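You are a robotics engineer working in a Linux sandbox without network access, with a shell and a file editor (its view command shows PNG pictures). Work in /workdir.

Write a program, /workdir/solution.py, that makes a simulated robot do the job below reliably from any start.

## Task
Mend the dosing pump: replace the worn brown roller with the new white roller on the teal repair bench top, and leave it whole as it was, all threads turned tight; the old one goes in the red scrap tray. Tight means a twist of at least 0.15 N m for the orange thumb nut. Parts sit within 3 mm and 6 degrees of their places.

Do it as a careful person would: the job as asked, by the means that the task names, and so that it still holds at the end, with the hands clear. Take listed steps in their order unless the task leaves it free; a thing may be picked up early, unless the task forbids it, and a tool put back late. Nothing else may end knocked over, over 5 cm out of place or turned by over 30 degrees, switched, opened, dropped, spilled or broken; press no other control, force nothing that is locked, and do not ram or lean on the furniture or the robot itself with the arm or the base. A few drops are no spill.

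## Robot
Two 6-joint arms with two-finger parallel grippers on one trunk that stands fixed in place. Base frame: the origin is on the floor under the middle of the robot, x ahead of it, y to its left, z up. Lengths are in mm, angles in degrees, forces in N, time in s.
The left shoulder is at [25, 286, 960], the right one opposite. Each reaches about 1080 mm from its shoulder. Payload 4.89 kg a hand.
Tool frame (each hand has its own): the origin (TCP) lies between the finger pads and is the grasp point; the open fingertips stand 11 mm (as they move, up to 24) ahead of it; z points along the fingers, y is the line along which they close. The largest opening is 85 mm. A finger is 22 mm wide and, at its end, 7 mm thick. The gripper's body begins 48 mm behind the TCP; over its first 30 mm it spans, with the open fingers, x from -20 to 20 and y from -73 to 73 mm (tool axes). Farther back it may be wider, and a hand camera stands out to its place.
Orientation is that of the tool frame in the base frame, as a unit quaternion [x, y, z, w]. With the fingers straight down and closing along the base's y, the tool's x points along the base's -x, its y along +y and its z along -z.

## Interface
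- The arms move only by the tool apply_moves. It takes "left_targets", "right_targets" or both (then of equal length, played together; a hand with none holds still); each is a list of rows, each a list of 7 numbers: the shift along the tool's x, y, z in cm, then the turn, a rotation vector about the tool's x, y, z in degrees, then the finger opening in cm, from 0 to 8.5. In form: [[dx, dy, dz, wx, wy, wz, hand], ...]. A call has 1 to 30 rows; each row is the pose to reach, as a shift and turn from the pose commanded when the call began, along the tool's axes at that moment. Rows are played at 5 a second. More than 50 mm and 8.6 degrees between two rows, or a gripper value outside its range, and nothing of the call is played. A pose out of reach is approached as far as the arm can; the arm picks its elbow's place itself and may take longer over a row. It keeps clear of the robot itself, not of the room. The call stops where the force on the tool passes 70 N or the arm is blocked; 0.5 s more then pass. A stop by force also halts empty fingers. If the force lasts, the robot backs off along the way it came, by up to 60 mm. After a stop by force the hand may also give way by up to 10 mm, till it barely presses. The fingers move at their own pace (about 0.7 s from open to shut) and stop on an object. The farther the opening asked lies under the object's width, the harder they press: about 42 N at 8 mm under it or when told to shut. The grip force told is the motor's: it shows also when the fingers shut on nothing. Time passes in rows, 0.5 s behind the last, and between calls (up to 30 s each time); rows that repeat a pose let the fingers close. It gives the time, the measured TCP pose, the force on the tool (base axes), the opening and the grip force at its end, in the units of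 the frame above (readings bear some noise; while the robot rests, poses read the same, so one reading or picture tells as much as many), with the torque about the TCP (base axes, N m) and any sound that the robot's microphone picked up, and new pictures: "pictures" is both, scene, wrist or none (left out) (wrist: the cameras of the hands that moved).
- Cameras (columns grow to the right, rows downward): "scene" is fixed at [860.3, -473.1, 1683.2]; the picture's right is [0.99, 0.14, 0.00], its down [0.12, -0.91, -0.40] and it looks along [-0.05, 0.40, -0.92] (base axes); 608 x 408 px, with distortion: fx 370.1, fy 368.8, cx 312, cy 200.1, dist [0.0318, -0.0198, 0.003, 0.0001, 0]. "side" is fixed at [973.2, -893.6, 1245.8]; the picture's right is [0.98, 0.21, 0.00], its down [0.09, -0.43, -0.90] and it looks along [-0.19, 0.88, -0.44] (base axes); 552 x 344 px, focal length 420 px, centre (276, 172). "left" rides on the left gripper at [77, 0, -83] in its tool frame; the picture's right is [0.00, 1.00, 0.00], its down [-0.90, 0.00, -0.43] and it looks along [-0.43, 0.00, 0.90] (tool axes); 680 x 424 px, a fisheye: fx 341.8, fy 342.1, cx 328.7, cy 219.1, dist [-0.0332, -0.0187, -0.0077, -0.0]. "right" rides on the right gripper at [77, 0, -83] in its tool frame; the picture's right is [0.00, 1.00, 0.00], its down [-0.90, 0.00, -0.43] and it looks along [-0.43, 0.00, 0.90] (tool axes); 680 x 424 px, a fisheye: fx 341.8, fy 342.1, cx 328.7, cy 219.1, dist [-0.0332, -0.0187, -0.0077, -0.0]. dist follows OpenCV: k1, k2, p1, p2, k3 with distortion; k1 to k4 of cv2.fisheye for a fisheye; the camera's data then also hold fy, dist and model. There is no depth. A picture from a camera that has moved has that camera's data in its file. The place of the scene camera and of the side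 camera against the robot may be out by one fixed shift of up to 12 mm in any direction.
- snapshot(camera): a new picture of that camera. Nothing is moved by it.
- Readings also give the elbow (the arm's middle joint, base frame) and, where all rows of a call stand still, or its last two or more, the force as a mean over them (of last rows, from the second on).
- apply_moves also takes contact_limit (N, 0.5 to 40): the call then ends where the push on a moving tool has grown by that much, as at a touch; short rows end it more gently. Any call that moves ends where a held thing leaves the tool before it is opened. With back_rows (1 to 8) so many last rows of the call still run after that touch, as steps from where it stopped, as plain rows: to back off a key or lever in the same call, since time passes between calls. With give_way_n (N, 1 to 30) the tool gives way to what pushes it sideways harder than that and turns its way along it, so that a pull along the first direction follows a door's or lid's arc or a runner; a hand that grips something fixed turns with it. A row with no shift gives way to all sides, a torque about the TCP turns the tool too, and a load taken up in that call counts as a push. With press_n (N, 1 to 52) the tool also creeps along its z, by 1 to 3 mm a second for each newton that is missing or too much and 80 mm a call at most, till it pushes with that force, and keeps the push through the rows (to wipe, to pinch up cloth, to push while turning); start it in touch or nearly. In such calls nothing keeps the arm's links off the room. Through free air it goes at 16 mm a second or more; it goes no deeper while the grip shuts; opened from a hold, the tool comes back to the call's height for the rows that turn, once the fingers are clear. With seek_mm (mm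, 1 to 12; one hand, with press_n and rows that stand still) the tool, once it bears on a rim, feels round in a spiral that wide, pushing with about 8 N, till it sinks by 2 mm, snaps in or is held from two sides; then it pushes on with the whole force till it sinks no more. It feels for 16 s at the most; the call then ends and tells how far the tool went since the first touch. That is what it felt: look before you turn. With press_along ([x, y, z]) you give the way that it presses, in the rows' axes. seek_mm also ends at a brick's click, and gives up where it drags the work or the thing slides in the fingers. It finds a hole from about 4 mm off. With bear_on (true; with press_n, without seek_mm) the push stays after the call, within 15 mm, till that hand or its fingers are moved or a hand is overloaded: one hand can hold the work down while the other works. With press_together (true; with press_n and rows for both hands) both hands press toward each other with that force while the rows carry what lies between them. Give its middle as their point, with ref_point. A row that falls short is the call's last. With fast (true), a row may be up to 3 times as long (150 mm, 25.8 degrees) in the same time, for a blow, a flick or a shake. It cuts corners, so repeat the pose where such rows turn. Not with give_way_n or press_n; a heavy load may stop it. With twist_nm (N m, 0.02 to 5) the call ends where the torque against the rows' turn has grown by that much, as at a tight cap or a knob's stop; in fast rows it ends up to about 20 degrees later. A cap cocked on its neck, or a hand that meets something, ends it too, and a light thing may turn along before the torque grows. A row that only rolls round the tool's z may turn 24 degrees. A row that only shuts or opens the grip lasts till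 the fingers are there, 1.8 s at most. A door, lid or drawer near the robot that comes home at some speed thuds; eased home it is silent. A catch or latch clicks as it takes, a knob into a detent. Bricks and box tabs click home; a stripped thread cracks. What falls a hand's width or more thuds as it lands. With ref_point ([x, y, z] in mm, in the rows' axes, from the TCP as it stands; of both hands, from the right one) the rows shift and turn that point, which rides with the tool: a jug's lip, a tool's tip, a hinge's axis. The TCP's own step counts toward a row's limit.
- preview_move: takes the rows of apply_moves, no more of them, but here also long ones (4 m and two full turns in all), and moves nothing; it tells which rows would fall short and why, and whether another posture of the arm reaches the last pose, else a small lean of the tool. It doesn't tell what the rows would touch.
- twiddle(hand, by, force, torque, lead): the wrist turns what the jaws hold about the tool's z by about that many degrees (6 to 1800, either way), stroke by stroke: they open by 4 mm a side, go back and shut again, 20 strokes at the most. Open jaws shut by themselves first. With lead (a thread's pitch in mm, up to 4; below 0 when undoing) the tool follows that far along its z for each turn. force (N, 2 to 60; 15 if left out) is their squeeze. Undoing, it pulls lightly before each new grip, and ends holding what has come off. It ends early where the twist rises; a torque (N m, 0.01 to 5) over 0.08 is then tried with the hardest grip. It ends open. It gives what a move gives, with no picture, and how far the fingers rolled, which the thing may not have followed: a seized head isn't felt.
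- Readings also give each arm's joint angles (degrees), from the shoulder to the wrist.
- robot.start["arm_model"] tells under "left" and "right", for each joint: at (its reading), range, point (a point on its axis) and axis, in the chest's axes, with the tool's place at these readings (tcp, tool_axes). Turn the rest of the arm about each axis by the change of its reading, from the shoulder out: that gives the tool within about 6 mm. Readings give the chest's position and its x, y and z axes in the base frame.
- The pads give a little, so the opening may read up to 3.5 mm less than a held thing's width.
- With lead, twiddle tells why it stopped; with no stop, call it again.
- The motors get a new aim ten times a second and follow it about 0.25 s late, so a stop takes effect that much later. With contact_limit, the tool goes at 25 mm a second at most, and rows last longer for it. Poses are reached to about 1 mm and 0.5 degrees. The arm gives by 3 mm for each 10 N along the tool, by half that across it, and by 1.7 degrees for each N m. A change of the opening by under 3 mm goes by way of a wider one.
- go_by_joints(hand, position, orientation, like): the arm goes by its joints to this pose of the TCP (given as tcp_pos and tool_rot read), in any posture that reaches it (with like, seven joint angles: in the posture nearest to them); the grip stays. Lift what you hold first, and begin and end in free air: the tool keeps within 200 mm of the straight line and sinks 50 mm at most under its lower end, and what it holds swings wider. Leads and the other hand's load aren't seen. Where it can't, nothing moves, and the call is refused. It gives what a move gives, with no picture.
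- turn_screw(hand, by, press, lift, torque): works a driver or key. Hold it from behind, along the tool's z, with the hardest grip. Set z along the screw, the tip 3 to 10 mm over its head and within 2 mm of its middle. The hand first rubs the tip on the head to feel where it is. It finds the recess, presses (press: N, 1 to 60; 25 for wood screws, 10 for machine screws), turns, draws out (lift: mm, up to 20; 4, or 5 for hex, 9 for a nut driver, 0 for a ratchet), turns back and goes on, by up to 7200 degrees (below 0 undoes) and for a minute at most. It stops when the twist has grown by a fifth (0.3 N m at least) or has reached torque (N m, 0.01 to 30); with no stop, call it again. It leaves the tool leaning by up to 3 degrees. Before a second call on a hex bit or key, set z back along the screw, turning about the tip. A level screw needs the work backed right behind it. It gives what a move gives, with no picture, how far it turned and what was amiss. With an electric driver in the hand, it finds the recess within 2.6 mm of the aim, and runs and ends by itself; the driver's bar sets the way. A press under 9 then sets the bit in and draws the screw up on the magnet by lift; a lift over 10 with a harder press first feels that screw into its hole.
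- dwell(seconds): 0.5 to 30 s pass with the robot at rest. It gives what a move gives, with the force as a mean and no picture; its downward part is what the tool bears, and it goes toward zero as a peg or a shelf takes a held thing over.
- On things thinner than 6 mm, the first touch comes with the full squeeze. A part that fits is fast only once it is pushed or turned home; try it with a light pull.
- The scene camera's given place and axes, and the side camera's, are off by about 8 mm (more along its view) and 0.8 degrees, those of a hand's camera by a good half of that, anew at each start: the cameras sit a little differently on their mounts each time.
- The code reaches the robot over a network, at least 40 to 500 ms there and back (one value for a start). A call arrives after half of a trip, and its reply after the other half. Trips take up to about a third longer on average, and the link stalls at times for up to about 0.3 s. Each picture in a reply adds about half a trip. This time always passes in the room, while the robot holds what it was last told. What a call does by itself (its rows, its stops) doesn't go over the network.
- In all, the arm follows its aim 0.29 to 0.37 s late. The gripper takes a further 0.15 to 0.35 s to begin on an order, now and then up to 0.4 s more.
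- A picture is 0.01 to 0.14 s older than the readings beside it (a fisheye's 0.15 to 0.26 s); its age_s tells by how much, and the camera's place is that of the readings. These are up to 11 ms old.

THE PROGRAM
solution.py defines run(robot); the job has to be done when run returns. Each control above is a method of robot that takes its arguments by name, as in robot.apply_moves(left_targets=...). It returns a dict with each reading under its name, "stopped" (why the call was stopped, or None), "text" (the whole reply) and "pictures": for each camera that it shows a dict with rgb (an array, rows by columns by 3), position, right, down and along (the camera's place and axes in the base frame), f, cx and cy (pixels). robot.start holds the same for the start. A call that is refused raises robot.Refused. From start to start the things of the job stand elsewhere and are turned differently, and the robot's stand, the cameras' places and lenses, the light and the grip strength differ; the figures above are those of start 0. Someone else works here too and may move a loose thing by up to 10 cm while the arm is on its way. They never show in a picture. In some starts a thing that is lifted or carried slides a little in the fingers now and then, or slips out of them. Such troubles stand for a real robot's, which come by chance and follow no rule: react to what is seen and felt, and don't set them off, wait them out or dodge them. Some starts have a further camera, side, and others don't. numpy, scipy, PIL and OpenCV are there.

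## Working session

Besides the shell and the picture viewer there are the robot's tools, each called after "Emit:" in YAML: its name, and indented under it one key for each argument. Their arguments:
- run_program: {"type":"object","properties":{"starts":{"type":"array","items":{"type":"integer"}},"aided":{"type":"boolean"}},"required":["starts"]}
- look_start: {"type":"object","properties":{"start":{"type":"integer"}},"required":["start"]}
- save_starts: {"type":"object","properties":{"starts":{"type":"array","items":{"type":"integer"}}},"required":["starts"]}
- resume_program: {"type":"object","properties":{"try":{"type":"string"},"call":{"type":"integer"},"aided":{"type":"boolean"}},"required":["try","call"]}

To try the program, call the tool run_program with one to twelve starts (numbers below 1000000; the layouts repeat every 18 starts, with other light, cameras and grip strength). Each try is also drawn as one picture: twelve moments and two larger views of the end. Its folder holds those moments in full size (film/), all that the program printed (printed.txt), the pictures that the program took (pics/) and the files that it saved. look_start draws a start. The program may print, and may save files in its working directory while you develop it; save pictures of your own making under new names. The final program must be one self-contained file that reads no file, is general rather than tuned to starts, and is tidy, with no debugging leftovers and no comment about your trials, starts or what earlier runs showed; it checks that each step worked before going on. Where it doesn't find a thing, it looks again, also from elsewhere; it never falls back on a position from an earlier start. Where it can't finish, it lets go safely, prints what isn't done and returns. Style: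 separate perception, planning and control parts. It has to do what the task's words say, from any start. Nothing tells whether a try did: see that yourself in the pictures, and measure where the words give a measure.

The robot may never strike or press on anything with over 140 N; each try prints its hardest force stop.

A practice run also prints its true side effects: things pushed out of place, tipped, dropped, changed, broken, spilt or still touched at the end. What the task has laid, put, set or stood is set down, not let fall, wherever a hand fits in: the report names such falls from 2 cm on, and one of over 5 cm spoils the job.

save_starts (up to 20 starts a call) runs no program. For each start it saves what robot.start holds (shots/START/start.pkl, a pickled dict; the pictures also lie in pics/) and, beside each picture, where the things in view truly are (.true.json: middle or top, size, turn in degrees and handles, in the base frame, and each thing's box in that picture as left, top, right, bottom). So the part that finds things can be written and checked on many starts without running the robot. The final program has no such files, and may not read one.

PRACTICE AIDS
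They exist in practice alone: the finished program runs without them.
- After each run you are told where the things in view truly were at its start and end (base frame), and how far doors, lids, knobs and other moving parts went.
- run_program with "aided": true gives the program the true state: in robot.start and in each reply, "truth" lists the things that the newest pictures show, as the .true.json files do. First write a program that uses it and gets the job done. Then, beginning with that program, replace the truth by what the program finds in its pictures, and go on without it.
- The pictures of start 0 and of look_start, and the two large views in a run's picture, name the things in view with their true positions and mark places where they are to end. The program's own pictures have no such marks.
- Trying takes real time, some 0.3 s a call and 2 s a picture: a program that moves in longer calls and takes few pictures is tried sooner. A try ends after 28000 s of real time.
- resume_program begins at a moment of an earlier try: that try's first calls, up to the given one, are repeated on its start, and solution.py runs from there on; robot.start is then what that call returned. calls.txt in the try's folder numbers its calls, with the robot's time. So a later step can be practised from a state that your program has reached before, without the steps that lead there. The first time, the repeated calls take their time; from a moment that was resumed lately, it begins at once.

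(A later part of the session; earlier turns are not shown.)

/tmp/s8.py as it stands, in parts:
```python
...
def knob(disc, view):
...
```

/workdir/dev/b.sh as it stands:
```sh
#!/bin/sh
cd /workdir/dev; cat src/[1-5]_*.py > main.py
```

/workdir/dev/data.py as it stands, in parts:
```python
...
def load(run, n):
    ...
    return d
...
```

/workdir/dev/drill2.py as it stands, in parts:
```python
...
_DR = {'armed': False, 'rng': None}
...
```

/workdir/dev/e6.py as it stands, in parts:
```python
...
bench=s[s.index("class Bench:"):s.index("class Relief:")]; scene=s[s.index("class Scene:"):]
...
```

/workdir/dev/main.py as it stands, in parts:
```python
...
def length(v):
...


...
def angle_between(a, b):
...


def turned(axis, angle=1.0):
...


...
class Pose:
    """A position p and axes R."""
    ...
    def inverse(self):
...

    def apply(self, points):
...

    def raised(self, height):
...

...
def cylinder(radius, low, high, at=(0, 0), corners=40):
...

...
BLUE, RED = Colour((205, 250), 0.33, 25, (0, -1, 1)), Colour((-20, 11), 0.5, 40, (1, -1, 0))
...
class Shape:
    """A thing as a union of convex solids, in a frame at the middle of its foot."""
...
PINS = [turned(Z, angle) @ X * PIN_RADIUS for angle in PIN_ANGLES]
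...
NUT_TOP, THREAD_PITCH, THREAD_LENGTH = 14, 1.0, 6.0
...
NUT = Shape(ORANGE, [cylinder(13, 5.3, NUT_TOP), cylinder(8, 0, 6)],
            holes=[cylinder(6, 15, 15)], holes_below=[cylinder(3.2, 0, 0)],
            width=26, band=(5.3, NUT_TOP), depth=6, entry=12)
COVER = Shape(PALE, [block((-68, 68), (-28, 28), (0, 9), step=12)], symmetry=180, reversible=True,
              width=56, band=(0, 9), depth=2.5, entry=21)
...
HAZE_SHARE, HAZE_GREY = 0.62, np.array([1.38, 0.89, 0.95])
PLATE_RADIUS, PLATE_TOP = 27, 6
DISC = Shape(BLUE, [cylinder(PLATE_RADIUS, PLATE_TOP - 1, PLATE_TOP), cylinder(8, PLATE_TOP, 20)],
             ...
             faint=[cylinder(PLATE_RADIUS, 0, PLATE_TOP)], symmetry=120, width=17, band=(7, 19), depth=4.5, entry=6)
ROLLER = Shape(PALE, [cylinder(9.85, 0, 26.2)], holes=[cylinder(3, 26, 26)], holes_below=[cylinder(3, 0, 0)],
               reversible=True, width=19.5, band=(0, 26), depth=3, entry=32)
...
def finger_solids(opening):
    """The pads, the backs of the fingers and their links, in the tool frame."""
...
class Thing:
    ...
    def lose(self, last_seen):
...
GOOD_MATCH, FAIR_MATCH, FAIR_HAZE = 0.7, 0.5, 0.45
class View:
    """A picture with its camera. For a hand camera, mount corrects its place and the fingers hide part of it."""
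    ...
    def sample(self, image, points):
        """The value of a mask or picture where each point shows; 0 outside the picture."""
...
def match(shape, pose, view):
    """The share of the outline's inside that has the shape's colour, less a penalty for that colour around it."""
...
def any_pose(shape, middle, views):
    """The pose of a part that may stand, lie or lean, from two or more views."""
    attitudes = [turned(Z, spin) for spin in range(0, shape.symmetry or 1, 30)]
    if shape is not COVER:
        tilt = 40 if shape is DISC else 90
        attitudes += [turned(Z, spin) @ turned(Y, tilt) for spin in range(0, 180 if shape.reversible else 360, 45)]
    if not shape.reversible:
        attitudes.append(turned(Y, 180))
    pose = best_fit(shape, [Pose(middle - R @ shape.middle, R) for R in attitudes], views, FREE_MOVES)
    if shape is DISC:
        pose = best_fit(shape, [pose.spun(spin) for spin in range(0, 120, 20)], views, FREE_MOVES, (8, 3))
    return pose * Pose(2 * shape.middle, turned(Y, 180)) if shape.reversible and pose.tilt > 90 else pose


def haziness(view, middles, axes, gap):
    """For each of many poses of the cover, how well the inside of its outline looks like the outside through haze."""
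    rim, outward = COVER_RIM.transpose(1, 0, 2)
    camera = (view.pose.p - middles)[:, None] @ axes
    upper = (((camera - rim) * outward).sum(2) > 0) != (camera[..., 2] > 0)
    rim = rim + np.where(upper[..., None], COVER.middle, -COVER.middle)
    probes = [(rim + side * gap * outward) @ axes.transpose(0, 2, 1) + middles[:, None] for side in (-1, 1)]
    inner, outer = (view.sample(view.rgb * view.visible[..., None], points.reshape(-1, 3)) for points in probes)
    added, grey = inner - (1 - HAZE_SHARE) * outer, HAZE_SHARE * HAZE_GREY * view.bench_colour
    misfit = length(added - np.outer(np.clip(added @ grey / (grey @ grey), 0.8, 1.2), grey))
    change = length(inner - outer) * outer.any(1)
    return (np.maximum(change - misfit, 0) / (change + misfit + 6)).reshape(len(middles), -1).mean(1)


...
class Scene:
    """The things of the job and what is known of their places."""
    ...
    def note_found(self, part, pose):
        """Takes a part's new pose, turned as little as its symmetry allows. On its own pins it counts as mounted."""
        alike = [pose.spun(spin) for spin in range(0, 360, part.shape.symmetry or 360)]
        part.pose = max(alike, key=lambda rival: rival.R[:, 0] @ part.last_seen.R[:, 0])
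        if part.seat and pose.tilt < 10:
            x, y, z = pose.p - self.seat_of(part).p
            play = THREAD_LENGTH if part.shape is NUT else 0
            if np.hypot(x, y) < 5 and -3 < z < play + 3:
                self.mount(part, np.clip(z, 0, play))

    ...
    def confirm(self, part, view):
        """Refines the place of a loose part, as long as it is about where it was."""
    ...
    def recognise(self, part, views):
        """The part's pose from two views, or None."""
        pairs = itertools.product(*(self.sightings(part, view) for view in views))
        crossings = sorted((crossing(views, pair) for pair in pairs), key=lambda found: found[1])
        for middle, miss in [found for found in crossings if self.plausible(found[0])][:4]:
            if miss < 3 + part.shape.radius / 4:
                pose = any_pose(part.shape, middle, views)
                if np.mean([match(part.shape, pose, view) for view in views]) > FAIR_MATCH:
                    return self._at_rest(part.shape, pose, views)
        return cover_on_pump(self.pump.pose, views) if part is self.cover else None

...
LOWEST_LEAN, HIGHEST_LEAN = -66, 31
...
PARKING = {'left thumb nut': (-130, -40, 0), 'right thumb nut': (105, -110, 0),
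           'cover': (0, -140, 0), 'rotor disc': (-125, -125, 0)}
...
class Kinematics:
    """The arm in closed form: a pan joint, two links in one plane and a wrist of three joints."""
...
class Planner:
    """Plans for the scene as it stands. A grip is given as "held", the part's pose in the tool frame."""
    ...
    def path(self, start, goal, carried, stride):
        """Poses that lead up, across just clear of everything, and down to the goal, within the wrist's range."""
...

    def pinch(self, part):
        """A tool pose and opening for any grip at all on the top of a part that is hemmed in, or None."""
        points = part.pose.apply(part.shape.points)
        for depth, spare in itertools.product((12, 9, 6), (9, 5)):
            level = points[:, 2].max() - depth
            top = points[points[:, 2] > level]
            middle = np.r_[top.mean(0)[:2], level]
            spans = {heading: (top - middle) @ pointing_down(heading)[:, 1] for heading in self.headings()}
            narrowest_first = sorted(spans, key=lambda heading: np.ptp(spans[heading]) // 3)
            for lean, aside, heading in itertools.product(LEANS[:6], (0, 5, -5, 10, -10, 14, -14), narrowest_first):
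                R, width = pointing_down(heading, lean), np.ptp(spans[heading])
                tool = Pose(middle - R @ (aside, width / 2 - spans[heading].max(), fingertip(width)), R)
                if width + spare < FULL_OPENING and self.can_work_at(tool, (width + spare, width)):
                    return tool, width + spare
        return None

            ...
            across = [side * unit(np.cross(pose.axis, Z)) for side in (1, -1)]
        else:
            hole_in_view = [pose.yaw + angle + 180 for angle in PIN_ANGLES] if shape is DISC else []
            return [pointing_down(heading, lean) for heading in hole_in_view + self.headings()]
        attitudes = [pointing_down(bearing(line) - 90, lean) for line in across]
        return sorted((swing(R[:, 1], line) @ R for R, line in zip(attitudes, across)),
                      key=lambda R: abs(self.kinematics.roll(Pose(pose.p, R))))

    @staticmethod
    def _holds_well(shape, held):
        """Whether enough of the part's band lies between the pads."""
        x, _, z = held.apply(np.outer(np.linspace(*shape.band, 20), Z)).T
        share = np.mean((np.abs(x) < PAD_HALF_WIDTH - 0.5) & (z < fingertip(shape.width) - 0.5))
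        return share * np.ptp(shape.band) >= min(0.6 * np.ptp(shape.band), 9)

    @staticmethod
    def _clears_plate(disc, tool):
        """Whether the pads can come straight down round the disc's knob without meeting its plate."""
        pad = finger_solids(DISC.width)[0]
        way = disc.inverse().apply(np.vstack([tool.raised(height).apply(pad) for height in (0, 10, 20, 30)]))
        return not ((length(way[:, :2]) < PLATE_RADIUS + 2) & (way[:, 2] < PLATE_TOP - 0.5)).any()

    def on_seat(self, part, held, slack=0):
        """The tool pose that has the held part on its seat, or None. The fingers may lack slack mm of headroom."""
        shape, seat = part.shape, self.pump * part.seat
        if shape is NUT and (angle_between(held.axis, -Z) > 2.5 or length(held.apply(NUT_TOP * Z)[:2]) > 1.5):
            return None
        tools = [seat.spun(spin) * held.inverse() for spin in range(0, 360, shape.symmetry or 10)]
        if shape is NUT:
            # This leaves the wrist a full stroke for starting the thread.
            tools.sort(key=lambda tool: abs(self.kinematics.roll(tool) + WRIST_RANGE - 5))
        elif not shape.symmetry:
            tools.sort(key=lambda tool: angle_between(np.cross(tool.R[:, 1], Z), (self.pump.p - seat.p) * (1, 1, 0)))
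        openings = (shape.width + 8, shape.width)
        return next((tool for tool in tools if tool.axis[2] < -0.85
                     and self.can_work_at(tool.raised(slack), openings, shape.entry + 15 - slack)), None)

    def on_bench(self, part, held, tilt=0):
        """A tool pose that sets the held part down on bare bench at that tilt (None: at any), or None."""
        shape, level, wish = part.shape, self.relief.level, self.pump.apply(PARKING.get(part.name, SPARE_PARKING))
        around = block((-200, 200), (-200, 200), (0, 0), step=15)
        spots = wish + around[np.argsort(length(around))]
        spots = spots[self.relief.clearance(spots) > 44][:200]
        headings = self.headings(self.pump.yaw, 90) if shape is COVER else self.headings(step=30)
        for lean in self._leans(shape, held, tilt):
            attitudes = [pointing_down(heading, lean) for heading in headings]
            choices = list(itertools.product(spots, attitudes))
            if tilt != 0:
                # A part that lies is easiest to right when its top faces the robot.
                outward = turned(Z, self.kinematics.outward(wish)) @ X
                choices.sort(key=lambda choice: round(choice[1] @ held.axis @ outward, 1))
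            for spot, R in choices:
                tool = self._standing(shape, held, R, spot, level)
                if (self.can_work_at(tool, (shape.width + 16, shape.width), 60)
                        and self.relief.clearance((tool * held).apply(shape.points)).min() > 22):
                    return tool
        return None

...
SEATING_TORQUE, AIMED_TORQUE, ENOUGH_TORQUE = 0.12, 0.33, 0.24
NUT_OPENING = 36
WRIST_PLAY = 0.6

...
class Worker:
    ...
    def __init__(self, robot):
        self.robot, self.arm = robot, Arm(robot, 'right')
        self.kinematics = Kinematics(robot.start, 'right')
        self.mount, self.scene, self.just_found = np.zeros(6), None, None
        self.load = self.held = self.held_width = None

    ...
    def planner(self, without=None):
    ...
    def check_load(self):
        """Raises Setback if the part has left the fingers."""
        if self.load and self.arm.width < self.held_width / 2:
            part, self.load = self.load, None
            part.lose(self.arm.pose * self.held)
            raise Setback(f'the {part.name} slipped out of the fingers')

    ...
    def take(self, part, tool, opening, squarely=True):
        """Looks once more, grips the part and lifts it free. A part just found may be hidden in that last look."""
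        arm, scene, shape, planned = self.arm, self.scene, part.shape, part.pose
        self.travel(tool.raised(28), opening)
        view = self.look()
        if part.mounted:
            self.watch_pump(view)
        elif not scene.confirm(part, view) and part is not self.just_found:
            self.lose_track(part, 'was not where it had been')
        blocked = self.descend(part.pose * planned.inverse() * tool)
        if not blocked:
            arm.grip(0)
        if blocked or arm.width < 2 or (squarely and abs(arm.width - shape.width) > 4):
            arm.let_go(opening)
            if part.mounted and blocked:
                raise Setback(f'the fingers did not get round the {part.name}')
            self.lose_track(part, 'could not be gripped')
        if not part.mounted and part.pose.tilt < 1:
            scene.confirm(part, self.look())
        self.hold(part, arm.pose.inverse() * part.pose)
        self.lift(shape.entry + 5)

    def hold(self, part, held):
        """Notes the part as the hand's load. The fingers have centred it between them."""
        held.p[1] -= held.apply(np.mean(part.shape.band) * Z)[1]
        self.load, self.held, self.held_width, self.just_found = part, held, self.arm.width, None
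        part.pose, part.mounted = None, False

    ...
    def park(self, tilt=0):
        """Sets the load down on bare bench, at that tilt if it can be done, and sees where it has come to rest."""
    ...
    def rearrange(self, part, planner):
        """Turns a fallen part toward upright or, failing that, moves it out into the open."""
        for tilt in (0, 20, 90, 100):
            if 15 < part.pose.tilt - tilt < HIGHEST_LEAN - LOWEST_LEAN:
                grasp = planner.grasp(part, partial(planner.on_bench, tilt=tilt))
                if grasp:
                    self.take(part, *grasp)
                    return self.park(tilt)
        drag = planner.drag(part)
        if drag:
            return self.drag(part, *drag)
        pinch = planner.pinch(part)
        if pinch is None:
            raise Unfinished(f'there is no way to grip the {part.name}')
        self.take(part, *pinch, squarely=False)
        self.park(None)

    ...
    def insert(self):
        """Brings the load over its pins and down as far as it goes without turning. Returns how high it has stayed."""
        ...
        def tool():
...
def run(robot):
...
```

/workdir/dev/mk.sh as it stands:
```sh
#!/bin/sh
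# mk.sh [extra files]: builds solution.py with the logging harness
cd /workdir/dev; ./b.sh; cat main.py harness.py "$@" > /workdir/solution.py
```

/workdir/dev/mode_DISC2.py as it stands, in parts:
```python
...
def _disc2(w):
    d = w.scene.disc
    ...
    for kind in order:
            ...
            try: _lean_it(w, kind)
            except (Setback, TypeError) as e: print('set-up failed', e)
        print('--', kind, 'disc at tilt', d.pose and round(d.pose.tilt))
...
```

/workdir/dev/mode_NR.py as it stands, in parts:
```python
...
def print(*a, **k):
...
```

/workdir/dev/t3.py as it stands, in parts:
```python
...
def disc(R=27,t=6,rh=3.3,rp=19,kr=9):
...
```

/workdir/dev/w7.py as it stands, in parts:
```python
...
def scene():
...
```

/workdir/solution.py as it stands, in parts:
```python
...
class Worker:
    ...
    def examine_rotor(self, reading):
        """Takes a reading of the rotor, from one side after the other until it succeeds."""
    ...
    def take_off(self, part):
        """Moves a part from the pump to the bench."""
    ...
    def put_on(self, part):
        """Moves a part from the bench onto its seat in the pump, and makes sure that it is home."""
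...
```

```bash
cd /workdir/dev; python3 - <<'E'
def edit(p,*pairs):
    s=open(p).read()
    for a,b in pairs:
        assert s.count(a)==1,a
        s=s.replace(a,b)
    open(p,'w').write(s)
s=open('src/1_shapes.py').read()
old=s[s.index('PLATE_RADIUS, PLATE_TOP = '):s.index('ROLLER = Shape(')]
edit('src/1_shapes.py',(old,'''PLATE_RADIUS, PLATE_TOP, KNOB_HEIGHT = 27, 6, 14
KNOB_TOP = PLATE_TOP + KNOB_HEIGHT
DISC = Shape(BLUE, [cylinder(PLATE_RADIUS, PLATE_TOP - 1, PLATE_TOP), cylinder(8, PLATE_TOP, KNOB_TOP)],
             holes=[cylinder(2.85, PLATE_TOP, PLATE_TOP, pin[:2], corners=16) for pin in PINS],
             faint=[cylinder(PLATE_RADIUS, 0, PLATE_TOP)], symmetry=120, width=17, band=(7, 19), depth=4.5, entry=6)
# The same disc standing on its knob, when it can only be held by its rim.
UPTURNED_DISC = replace(DISC, solids=[cylinder(PLATE_RADIUS, KNOB_TOP - 1, KNOB_TOP)],
                        holes=[hole + KNOB_HEIGHT * Z for hole in DISC.holes],
                        faint=[cylinder(PLATE_RADIUS, KNOB_HEIGHT, KNOB_TOP)], unseen=[cylinder(8, 0, KNOB_HEIGHT)],
                        width=2 * PLATE_RADIUS, band=(KNOB_HEIGHT, KNOB_TOP))
'''))
edit('src/2_perception.py',
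('''def haziness(view, middles, axes, gap):''','''def knob_contrast(disc, views):
    """How sharply the shade changes where the knob's rim should show, in the view that best faces the disc."""
    view = min(views, key=lambda view: angle_between(disc.axis, view.pose.p - disc.p))
    rings = [view.sample(view.rgb[..., 2], disc.apply(cylinder(radius, KNOB_TOP, KNOB_TOP))) for radius in range(4, 13)]
    return np.median(np.abs(np.diff(rings, 2, axis=0)).max(0) / np.maximum(np.mean(rings, 0), 1))


def which_way_up(disc, views):
    """The disc's shape and pose. From above, its outline is the same either way up, but its underside is plain."""
    if disc.tilt > 110:
        return UPTURNED_DISC, disc * Pose(KNOB_TOP * Z, turned(Y, 180))
    if disc.tilt < 60 and knob_contrast(disc, views) < 0.04:
        return UPTURNED_DISC, disc * Pose(-KNOB_HEIGHT * Z)
    return DISC, disc


def haziness(view, middles, axes, gap):'''),
('''        if part.seat and pose.tilt < 10:''','''        if part.seat and pose.tilt < 10 and part.shape is not UPTURNED_DISC:'''),
('''        """The part's pose from two views, or None."""
''','''        """The part's pose from two views, or None."""
        shape = DISC if part is self.disc else part.shape
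'''),
('''            if miss < 3 + part.shape.radius / 4:
                pose = any_pose(part.shape, middle, views)
                if np.mean([match(part.shape, pose, view) for view in views]) > FAIR_MATCH:
''','''            if miss < 3 + shape.radius / 4:
                pose = any_pose(shape, middle, views)
                if np.mean([match(shape, pose, view) for view in views]) > FAIR_MATCH:
                    if shape is DISC:
                        part.shape, pose = which_way_up(pose, views)
'''))
edit('src/3_planning.py',
('''    def pinch(self, part):''','''    @staticmethod
    def righting_tilts(part):
        """The tilts, best first, at which one turn of the hand can leave a fallen part on its way to upright."""
        way, tilts = (1, (120, 38)) if part.shape is UPTURNED_DISC else (-1, (0, 20, 90, 100))
        return [tilt for tilt in tilts if 15 < way * (tilt - part.pose.tilt) < HIGHEST_LEAN - LOWEST_LEAN]

    def pinch(self, part):'''),
('''        if shape is NUT and (angle_between(held.axis, -Z) > 2.5 or length(held.apply(NUT_TOP * Z)[:2]) > 1.5):
            return None
''','''        off_centre = angle_between(held.axis, -Z) > 2.5 or length(held.apply(NUT_TOP * Z)[:2]) > 1.5
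        if shape is UPTURNED_DISC or (shape is NUT and off_centre):
            return None
'''))
edit('src/4_control.py',
('''        for tilt in (0, 20, 90, 100):
            if 15 < part.pose.tilt - tilt < HIGHEST_LEAN - LOWEST_LEAN:
                grasp = planner.grasp(part, partial(planner.on_bench, tilt=tilt))
                if grasp:
                    self.take(part, *grasp)
                    return self.park(tilt)
''','''        for tilt in planner.righting_tilts(part):
            grasp = planner.grasp(part, partial(planner.on_bench, tilt=tilt))
            if grasp:
                self.take(part, *grasp)
                return self.park(tilt)
'''))
E
./b.sh; awk 'length>120' main.py; wc -l main.py
cat > /tmp/s9.py <<'E'
import sys,glob,pickle,cv2,time,numpy as np; sys.path.insert(0,'/workdir/dev')
from main import *
from multiprocessing import Pool
kin=Kinematics(pickle.load(open('/workdir/shots/0/start.pkl','rb')),'right')
def job(run):
    fs=sorted(glob.glob(f'{run}/**/s???_right.pkl',recursive=True)); out=[]; prev=None; ups=0
    for f in fs:
        d=pickle.load(open(f,'rb')); t=[x for x in d['truth'] or [] if x['name']=='blue rotor disc']
        if not t or d['w']<80 or not d['pump'] or not np.any(d['mount']): prev=None; continue
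        cover=[x for x in d['truth'] if x['name']=='clear pump cover' and x['centre'][2]>800]
        c=np.array(t[0]['centre'])
        if cover or length((d['p']-c)[:2])>60: prev=None; continue
        d['pic']['rgb']=cv2.imdecode(d['pic']['rgb'],1); tool=Pose(d['p'],d['R'])
        v=View(d['pic'],d['mount'],[tool.apply(s) for s in finger_solids(85)])
        if prev is not None and length(prev[1]-c)<3 and (t[0]['tilt']<90 or ups<3):
            ups+=t[0]['tilt']>=90
            sc=Scene(Pose(*d['pump'])); sc.bench.bare[:]=True
            for p in (*sc.nuts,sc.cover,sc.disc): p.lose(p.pose)
            vs=[prev[0],v]; pose=sc.recognise(sc.disc,vs); prev=None
            if pose is None: out.append((run[-9:],f[-13:-10],t[0]['tilt'],'none')); continue
            up=sc.disc.shape is UPTURNED_DISC; plan=''
            k=knob_contrast(pose*Pose(14*Z) if up else pose,vs)
            if up:
                sc.note_found(sc.disc,pose); pl=Planner(kin,sc,sc.disc); t0=time.time()
                assert not pl.grasp(sc.disc,pl.on_seat)
                plan=f'confirm {sc.confirm(sc.disc,v)} '
                for tilt in pl.righting_tilts(sc.disc):
                    g=pl.grasp(sc.disc,partial(pl.on_bench,tilt=tilt))
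                    if g:
                        held=g[0].inverse()*sc.disc.pose; put=pl.on_bench(sc.disc,held,tilt)
                        plan+=f'->{tilt} lean {angle_between(g[0].axis,-Z):.0f} band {held.apply(17*Z).round(1)} put lean {angle_between(put.axis,-Z):.0f} cpu {time.time()-t0:.1f}'; break
            out.append((run[-9:],f[-13:-10],t[0]['tilt'],'UP' if up else 'ok',round(pose.tilt),round(float(k),3),(pose.apply(10*Z)-c).round(1).tolist(),plan))
        else: prev=(v,c)
    return out
runs=[r for r in sorted(glob.glob('/workdir/runs/0[23][0-9]_start*')) if glob.glob(f'{r}/**/s???_right.pkl',recursive=True)]
with Pool(4) as p: res=[o for r in p.map(job,runs) for o in r]
print(len(res),'min upright contrast',sorted(o[5] for o in res if o[3]=='ok' and o[4]<60)[:5])
for o in res:
    if o[3]!='ok' or o[2]>110: print(*o)
E
timeout 570 python3 /tmp/s9.py
```

```text
1888 main.py
68 min upright contrast [0.154, 0.18, 0.18, 0.182, 0.187]
1_start49 459 180 UP 0 0.016 [0.7, -0.7, -0.4] confirm True ->38 lean 0 band [ 0.   0.  15.7] put lean 38 cpu 1.3
1_start49 465 180 UP 0 0.017 [0.8, -0.7, -0.4] confirm True ->38 lean 0 band [-0.  -0.  15.7] put lean 38 cpu 1.1
1_start49 480 180 UP 0 0.008 [0.7, -0.7, -0.4] confirm True ->38 lean 0 band [-0.  -0.  15.7] put lean 38 cpu 1.3
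start5001 173 180 UP 0 0.015 [0.2, -0.3, -0.3] confirm True ->38 lean 0 band [-0.  -0.  15.7] put lean 38 cpu 0.8
start5001 189 180 UP 0 0.014 [0.3, -0.4, -0.3] confirm True ->38 lean 0 band [-0.  -0.  15.7] put lean 38 cpu 1.0
start5001 205 180 UP 0 0.013 [0.1, -0.5, -0.3] confirm True ->38 lean 0 band [ 0.   0.  15.7] put lean 38 cpu 1.0
start5003 170 180 UP 0 0.014 [0.0, 0.1, 0.0] confirm True ->38 lean 0 band [ 0.  -0.  15.7] put lean 38 cpu 0.8
start5003 186 180 UP 0 0.01 [-0.0, -0.1, 0.0] confirm True ->38 lean 0 band [ 0.   0.  15.7] put lean 38 cpu 0.8
start5003 202 180 UP 0 0.02 [-0.1, 0.1, 0.0] confirm True ->38 lean 0 band [-0.  -0.  15.7] put lean 38 cpu 0.7
start5004 399 142 UP 38 0.012 [-0.0, 0.2, -1.5] confirm True ->120 lean 22 band [ 7.   0.  15.7] put lean 60 cpu 5.0
start5004 414 142 UP 38 0.013 [-0.2, -0.4, -0.1] confirm True ->120 lean 22 band [ 7.  -0.  15.7] put lean 60 cpu 4.2
start5004 429 142 UP 37 0.014 [-0.3, -0.2, -1.1] confirm True ->120 lean 22 band [ 7.   0.  15.7] put lean 61 cpu 3.6
```

```bash
cd /workdir/dev; cat > mode_DISC3.py <<'E'

def _disc3(w):
    d = w.scene.disc
    for kind in ('edge', 'edge', 'drop', 'edge', 'drop', 'drop'):
        _DR['armed'] = kind == 'drop'; w.take_off(d)
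        if kind == 'edge':
            try:
                planner = w.planner(without=d)
                w.take(d, *planner.grasp(d, partial(planner.on_bench, tilt=90))); _DR['report'] = d; w.park(90)
            except (Setback, TypeError) as e: print('set-up failed', e)
        print('--', kind, 'upturned' if d.shape is UPTURNED_DISC else 'knob up', d.pose and round(d.pose.tilt))
        w.put_on(d); print('   back on')
        if _time.time() - _T0 > 2100: break
STEPS = STEPS[:4] + (('rotor', lambda w: w.examine_rotor(w.scene.measure_rotor)), ('drill', _disc3))
E
./mk.sh drill2.py mode_DISC3.py; python3 -m py_compile ../solution.py && echo built
```

```text
built
```

Emit:
run_program:
  starts: [5001,5003,5006,5008]
  aided: true

```text
start 5001: the program ran to its end; ended at 1656 s after 781 calls; force stops 0; side effects: none; picture: runs/033_start5001/film.png
truly, at the start (base frame, mm): white roller middle [805.0, -26.0, 753.0], turned -133.0 degrees; white roller middle [904.0, -226.0, 786.0], turned -45.0 degrees; white roller middle [881.0, -203.0, 786.0], turned -45.0 degrees; blue rotor disc middle [886.0, -221.0, 809.0], turned -45.0 degrees; clear pump cover middle [886.0, -221.0, 810.0], turned -45.0 degrees; orange thumb nut middle [846.0, -182.0, 822.0], turned -45.0 degrees; orange thumb nut middle [926.0, -261.0, 822.0], turned -45.0 degrees; worn brown roller middle [873.0, -235.0, 786.0], turned -45.0 degrees; scrap top [960.0, -351.0, 744.0], turned 48.0 degrees; leaflet middle [991.0, 80.0, 873.0], turned -30.0 degrees
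truly, at the end (base frame, mm): white roller middle [805.0, -26.0, 753.0], turned -133.0 degrees; white roller middle [905.0, -226.0, 786.0], turned -44.0 degrees; white roller middle [881.0, -203.0, 786.0], turned -45.0 degrees; blue rotor disc middle [886.0, -221.0, 809.0], turned -45.0 degrees; clear pump cover middle [779.0, -313.0, 744.0], turned -45.0 degrees; orange thumb nut middle [776.0, -164.0, 747.0], turned -15.0 degrees; orange thumb nut middle [846.0, -396.0, 747.0], turned 22.0 degrees; worn brown roller middle [873.0, -235.0, 786.0], turned -43.0 degrees; scrap top [960.0, -351.0, 744.0], turned 48.0 degrees; dosing pump middle [903.0, -205.0, 783.0], turned -45.0 degrees; red scrap tray middle [960.0, -351.0, 753.0], turned 48.0 degrees
cal [1.66, -2.97, -6.99, 0.07, 0.48, 0.07] [886.34, -221.49, 739.94] -45.01 0.28
LANDED blue rotor disc [-136.0, -104.0, 27.0] tilt 90 yaw -150
-- edge knob up 66
Trying again: the rotor disc did not go onto its seat.
   back on
LANDED blue rotor disc [-117.0, -134.0, 10.0] tilt 180 yaw -150
-- edge upturned 0
Trying again: the rotor disc slipped out of the fingers.
Trying again: the rotor disc slipped out of the fingers.
Trying again: the rotor disc slipped out of the fingers.
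   back on
Trying again: the rotor disc slipped out of the fingers.
LANDED blue rotor disc [-93.0, -67.0, 22.0] tilt 28 yaw -9
-- drop knob up 28
   back on
LANDED blue rotor disc [-109.0, -152.0, 13.0] tilt 142 yaw 102
-- edge upturned 38
   back on
Trying again: the rotor disc slipped out of the fingers.
LANDED blue rotor disc [-22.0, -92.0, 13.0] tilt 142 yaw -165
-- drop knob up 0
   back on
Trying again: the rotor disc slipped out of the fingers.
LANDED blue rotor disc [-113.0, -71.0, 10.0] tilt 180 yaw 41
-- drop upturned 0
Trying again: the rotor disc slipped out of the fingers.
   back on
The pump is mended.
calls 781 pics 140 sim 1656.0 wall 2222 cpu 232

start 5003: the program ran to its end; ended at 639 s after 305 calls; force stops 0; side effects: none; picture: runs/033_start5003/film.png
truly, at the start (base frame, mm): white roller middle [831.0, 34.0, 753.0], turned -142.0 degrees; white roller middle [904.0, -156.0, 786.0], turned -45.0 degrees; blue rotor disc middle [886.0, -151.0, 809.0], turned -45.0 degrees; clear pump cover middle [886.0, -151.0, 810.0], turned -45.0 degrees; orange thumb nut middle [846.0, -111.0, 822.0], turned -45.0 degrees; orange thumb nut middle [926.0, -190.0, 822.0], turned -45.0 degrees; worn brown roller middle [873.0, -164.0, 786.0], turned -45.0 degrees; scrap top [1056.0, -278.0, 744.0], turned -45.0 degrees
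truly, at the end (base frame, mm): white roller middle [831.0, 34.0, 753.0], turned -142.0 degrees; white roller middle [904.0, -156.0, 786.0], turned -45.0 degrees; white roller middle [881.0, -132.0, 786.0], turned -45.0 degrees; blue rotor disc middle [674.0, -54.0, 767.0], turned 45.0 degrees; clear pump cover middle [804.0, -239.0, 744.0], turned -50.0 degrees; orange thumb nut middle [791.0, -98.0, 747.0], turned 20.0 degrees; orange thumb nut middle [889.0, -310.0, 747.0], turned 19.0 degrees; worn brown roller middle [873.0, -164.0, 786.0], turned -45.0 degrees; scrap top [1056.0, -278.0, 744.0], turned -45.0 degrees
cal [0.8, 2.9, -3.22, 0.01, -0.22, 0.22] [886.11, -150.81, 739.9] -45.04 0.28
Trying again: the left thumb nut slipped out of the fingers.
Trying again: the cover slipped out of the fingers.
set-up failed the rotor disc slipped out of the fingers
-- edge knob up None
LANDED blue rotor disc [-110.0, -121.0, 10.0] tilt 0 yaw 1
Trying again: the rotor disc slipped out of the fingers.
   back on
LANDED blue rotor disc [-218.0, -82.0, 27.0] tilt 90 yaw 90
Stopped, because the rotor disc is nowhere to be seen. Not done: drill.
calls 305 pics 63 sim 638.9 wall 1085 cpu 68

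start 5006: the program ran to its end; ended at 1047 s after 533 calls; force stops 0; side effects: none; picture: runs/033_start5006/film.png
truly, at the start (base frame, mm): white roller middle [775.0, -103.0, 753.0], turned -55.0 degrees; white roller middle [904.0, -156.0, 786.0], turned -45.0 degrees; white roller middle [881.0, -132.0, 786.0], turned -45.0 degrees; blue rotor disc middle [886.0, -151.0, 809.0], turned -45.0 degrees; clear pump cover middle [886.0, -151.0, 810.0], turned -45.0 degrees; orange thumb nut middle [846.0, -111.0, 822.0], turned -45.0 degrees; orange thumb nut middle [926.0, -190.0, 822.0], turned -45.0 degrees; worn brown roller middle [873.0, -164.0, 786.0], turned -45.0 degrees; scrap top [1056.0, -278.0, 744.0], turned -45.0 degrees
truly, at the end (base frame, mm): white roller middle [775.0, -103.0, 753.0], turned -55.0 degrees; white roller middle [904.0, -156.0, 786.0], turned -45.0 degrees; white roller middle [881.0, -132.0, 786.0], turned -46.0 degrees; blue rotor disc middle [658.0, -69.0, 767.0], turned -135.0 degrees; clear pump cover middle [794.0, -257.0, 744.0], turned -45.0 degrees; orange thumb nut middle [759.0, -50.0, 747.0], turned 11.0 degrees; orange thumb nut middle [889.0, -310.0, 747.0], turned 18.0 degrees; worn brown roller middle [873.0, -164.0, 786.0], turned -45.0 degrees; scrap top [1056.0, -278.0, 744.0], turned -45.0 degrees
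cal [-2.73, -4.3, 8.75, -0.63, 0.35, 0.29] [886.22, -150.15, 739.46] -45.03 0.28
LANDED blue rotor disc [-267.0, -112.0, 14.0] tilt 142 yaw 87
-- edge upturned 37
   back on
LANDED blue rotor disc [-104.0, -115.0, 28.0] tilt 90 yaw -150
-- edge knob up 66
Trying again: the rotor disc could not be gripped.
   back on
Trying again: the rotor disc slipped out of the fingers.
LANDED blue rotor disc [-31.0, -100.0, 14.0] tilt 142 yaw 47
-- drop upturned 39
   back on
LANDED blue rotor disc [-219.0, -105.0, 28.0] tilt 90 yaw -90
Stopped, because the rotor disc is nowhere to be seen. Not done: drill.
calls 533 pics 105 sim 1046.5 wall 1581 cpu 149

start 5008: the program ran to its end; ended at 1831 s after 835 calls; force stops 0; side effects: none; picture: runs/033_start5008/film.png
truly, at the start (base frame, mm): white roller middle [674.0, -107.0, 753.0], turned 81.0 degrees; white roller middle [869.0, -262.0, 786.0], turned -45.0 degrees; white roller middle [846.0, -239.0, 786.0], turned -45.0 degrees; blue rotor disc middle [851.0, -257.0, 809.0], turned -45.0 degrees; clear pump cover middle [851.0, -257.0, 810.0], turned -45.0 degrees; orange thumb nut middle [811.0, -217.0, 822.0], turned -45.0 degrees; orange thumb nut middle [890.0, -296.0, 822.0], turned -45.0 degrees; worn brown roller middle [837.0, -270.0, 786.0], turned -45.0 degrees; scrap top [1020.0, -384.0, 744.0], turned -45.0 degrees
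truly, at the end (base frame, mm): white roller middle [674.0, -107.0, 753.0], turned 81.0 degrees; white roller middle [869.0, -262.0, 786.0], turned -45.0 degrees; white roller middle [845.0, -238.0, 786.0], turned -45.0 degrees; blue rotor disc middle [851.0, -256.0, 809.0], turned 75.0 degrees; clear pump cover middle [759.0, -363.0, 744.0], turned -45.0 degrees; orange thumb nut middle [738.0, -200.0, 747.0], turned -13.0 degrees; orange thumb nut middle [855.0, -417.0, 747.0], turned 24.0 degrees; worn brown roller middle [837.0, -270.0, 786.0], turned -45.0 degrees; scrap top [1020.0, -384.0, 744.0], turned -45.0 degrees; dosing pump middle [867.0, -240.0, 783.0], turned -45.0 degrees
cal [-2.84, 1.2, 6.41, -0.15, 0.35, -0.29] [850.99, -256.29, 739.48] -44.9 0.27
LANDED blue rotor disc [-120.0, -109.0, 28.0] tilt 90 yaw -147
-- edge knob up 74
Trying again: the rotor disc did not sit well in the fingers.
   back on
LANDED blue rotor disc [-126.0, -115.0, 28.0] tilt 90 yaw -150
-- edge knob up 61
Trying again: the rotor disc could not be gripped.
Trying again: the rotor disc could not be gripped.
Trying again: the rotor disc slipped out of the fingers.
   back on
Trying again: the rotor disc slipped out of the fingers.
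LANDED blue rotor disc [-81.0, -83.0, 23.0] tilt 28 yaw 10
-- drop knob up 28
   back on
LANDED blue rotor disc [-125.0, -115.0, 28.0] tilt 90 yaw 30
-- edge knob up 60
Trying again: the rotor disc could not be gripped.
Trying again: the rotor disc could not be gripped.
Trying again: the rotor disc could not be gripped.
Trying again: the rotor disc could not be gripped.
Trying again: the rotor disc slipped out of the fingers.
   back on
The pump is mended.
calls 835 pics 192 sim 1830.6 wall 2437 cpu 325
```

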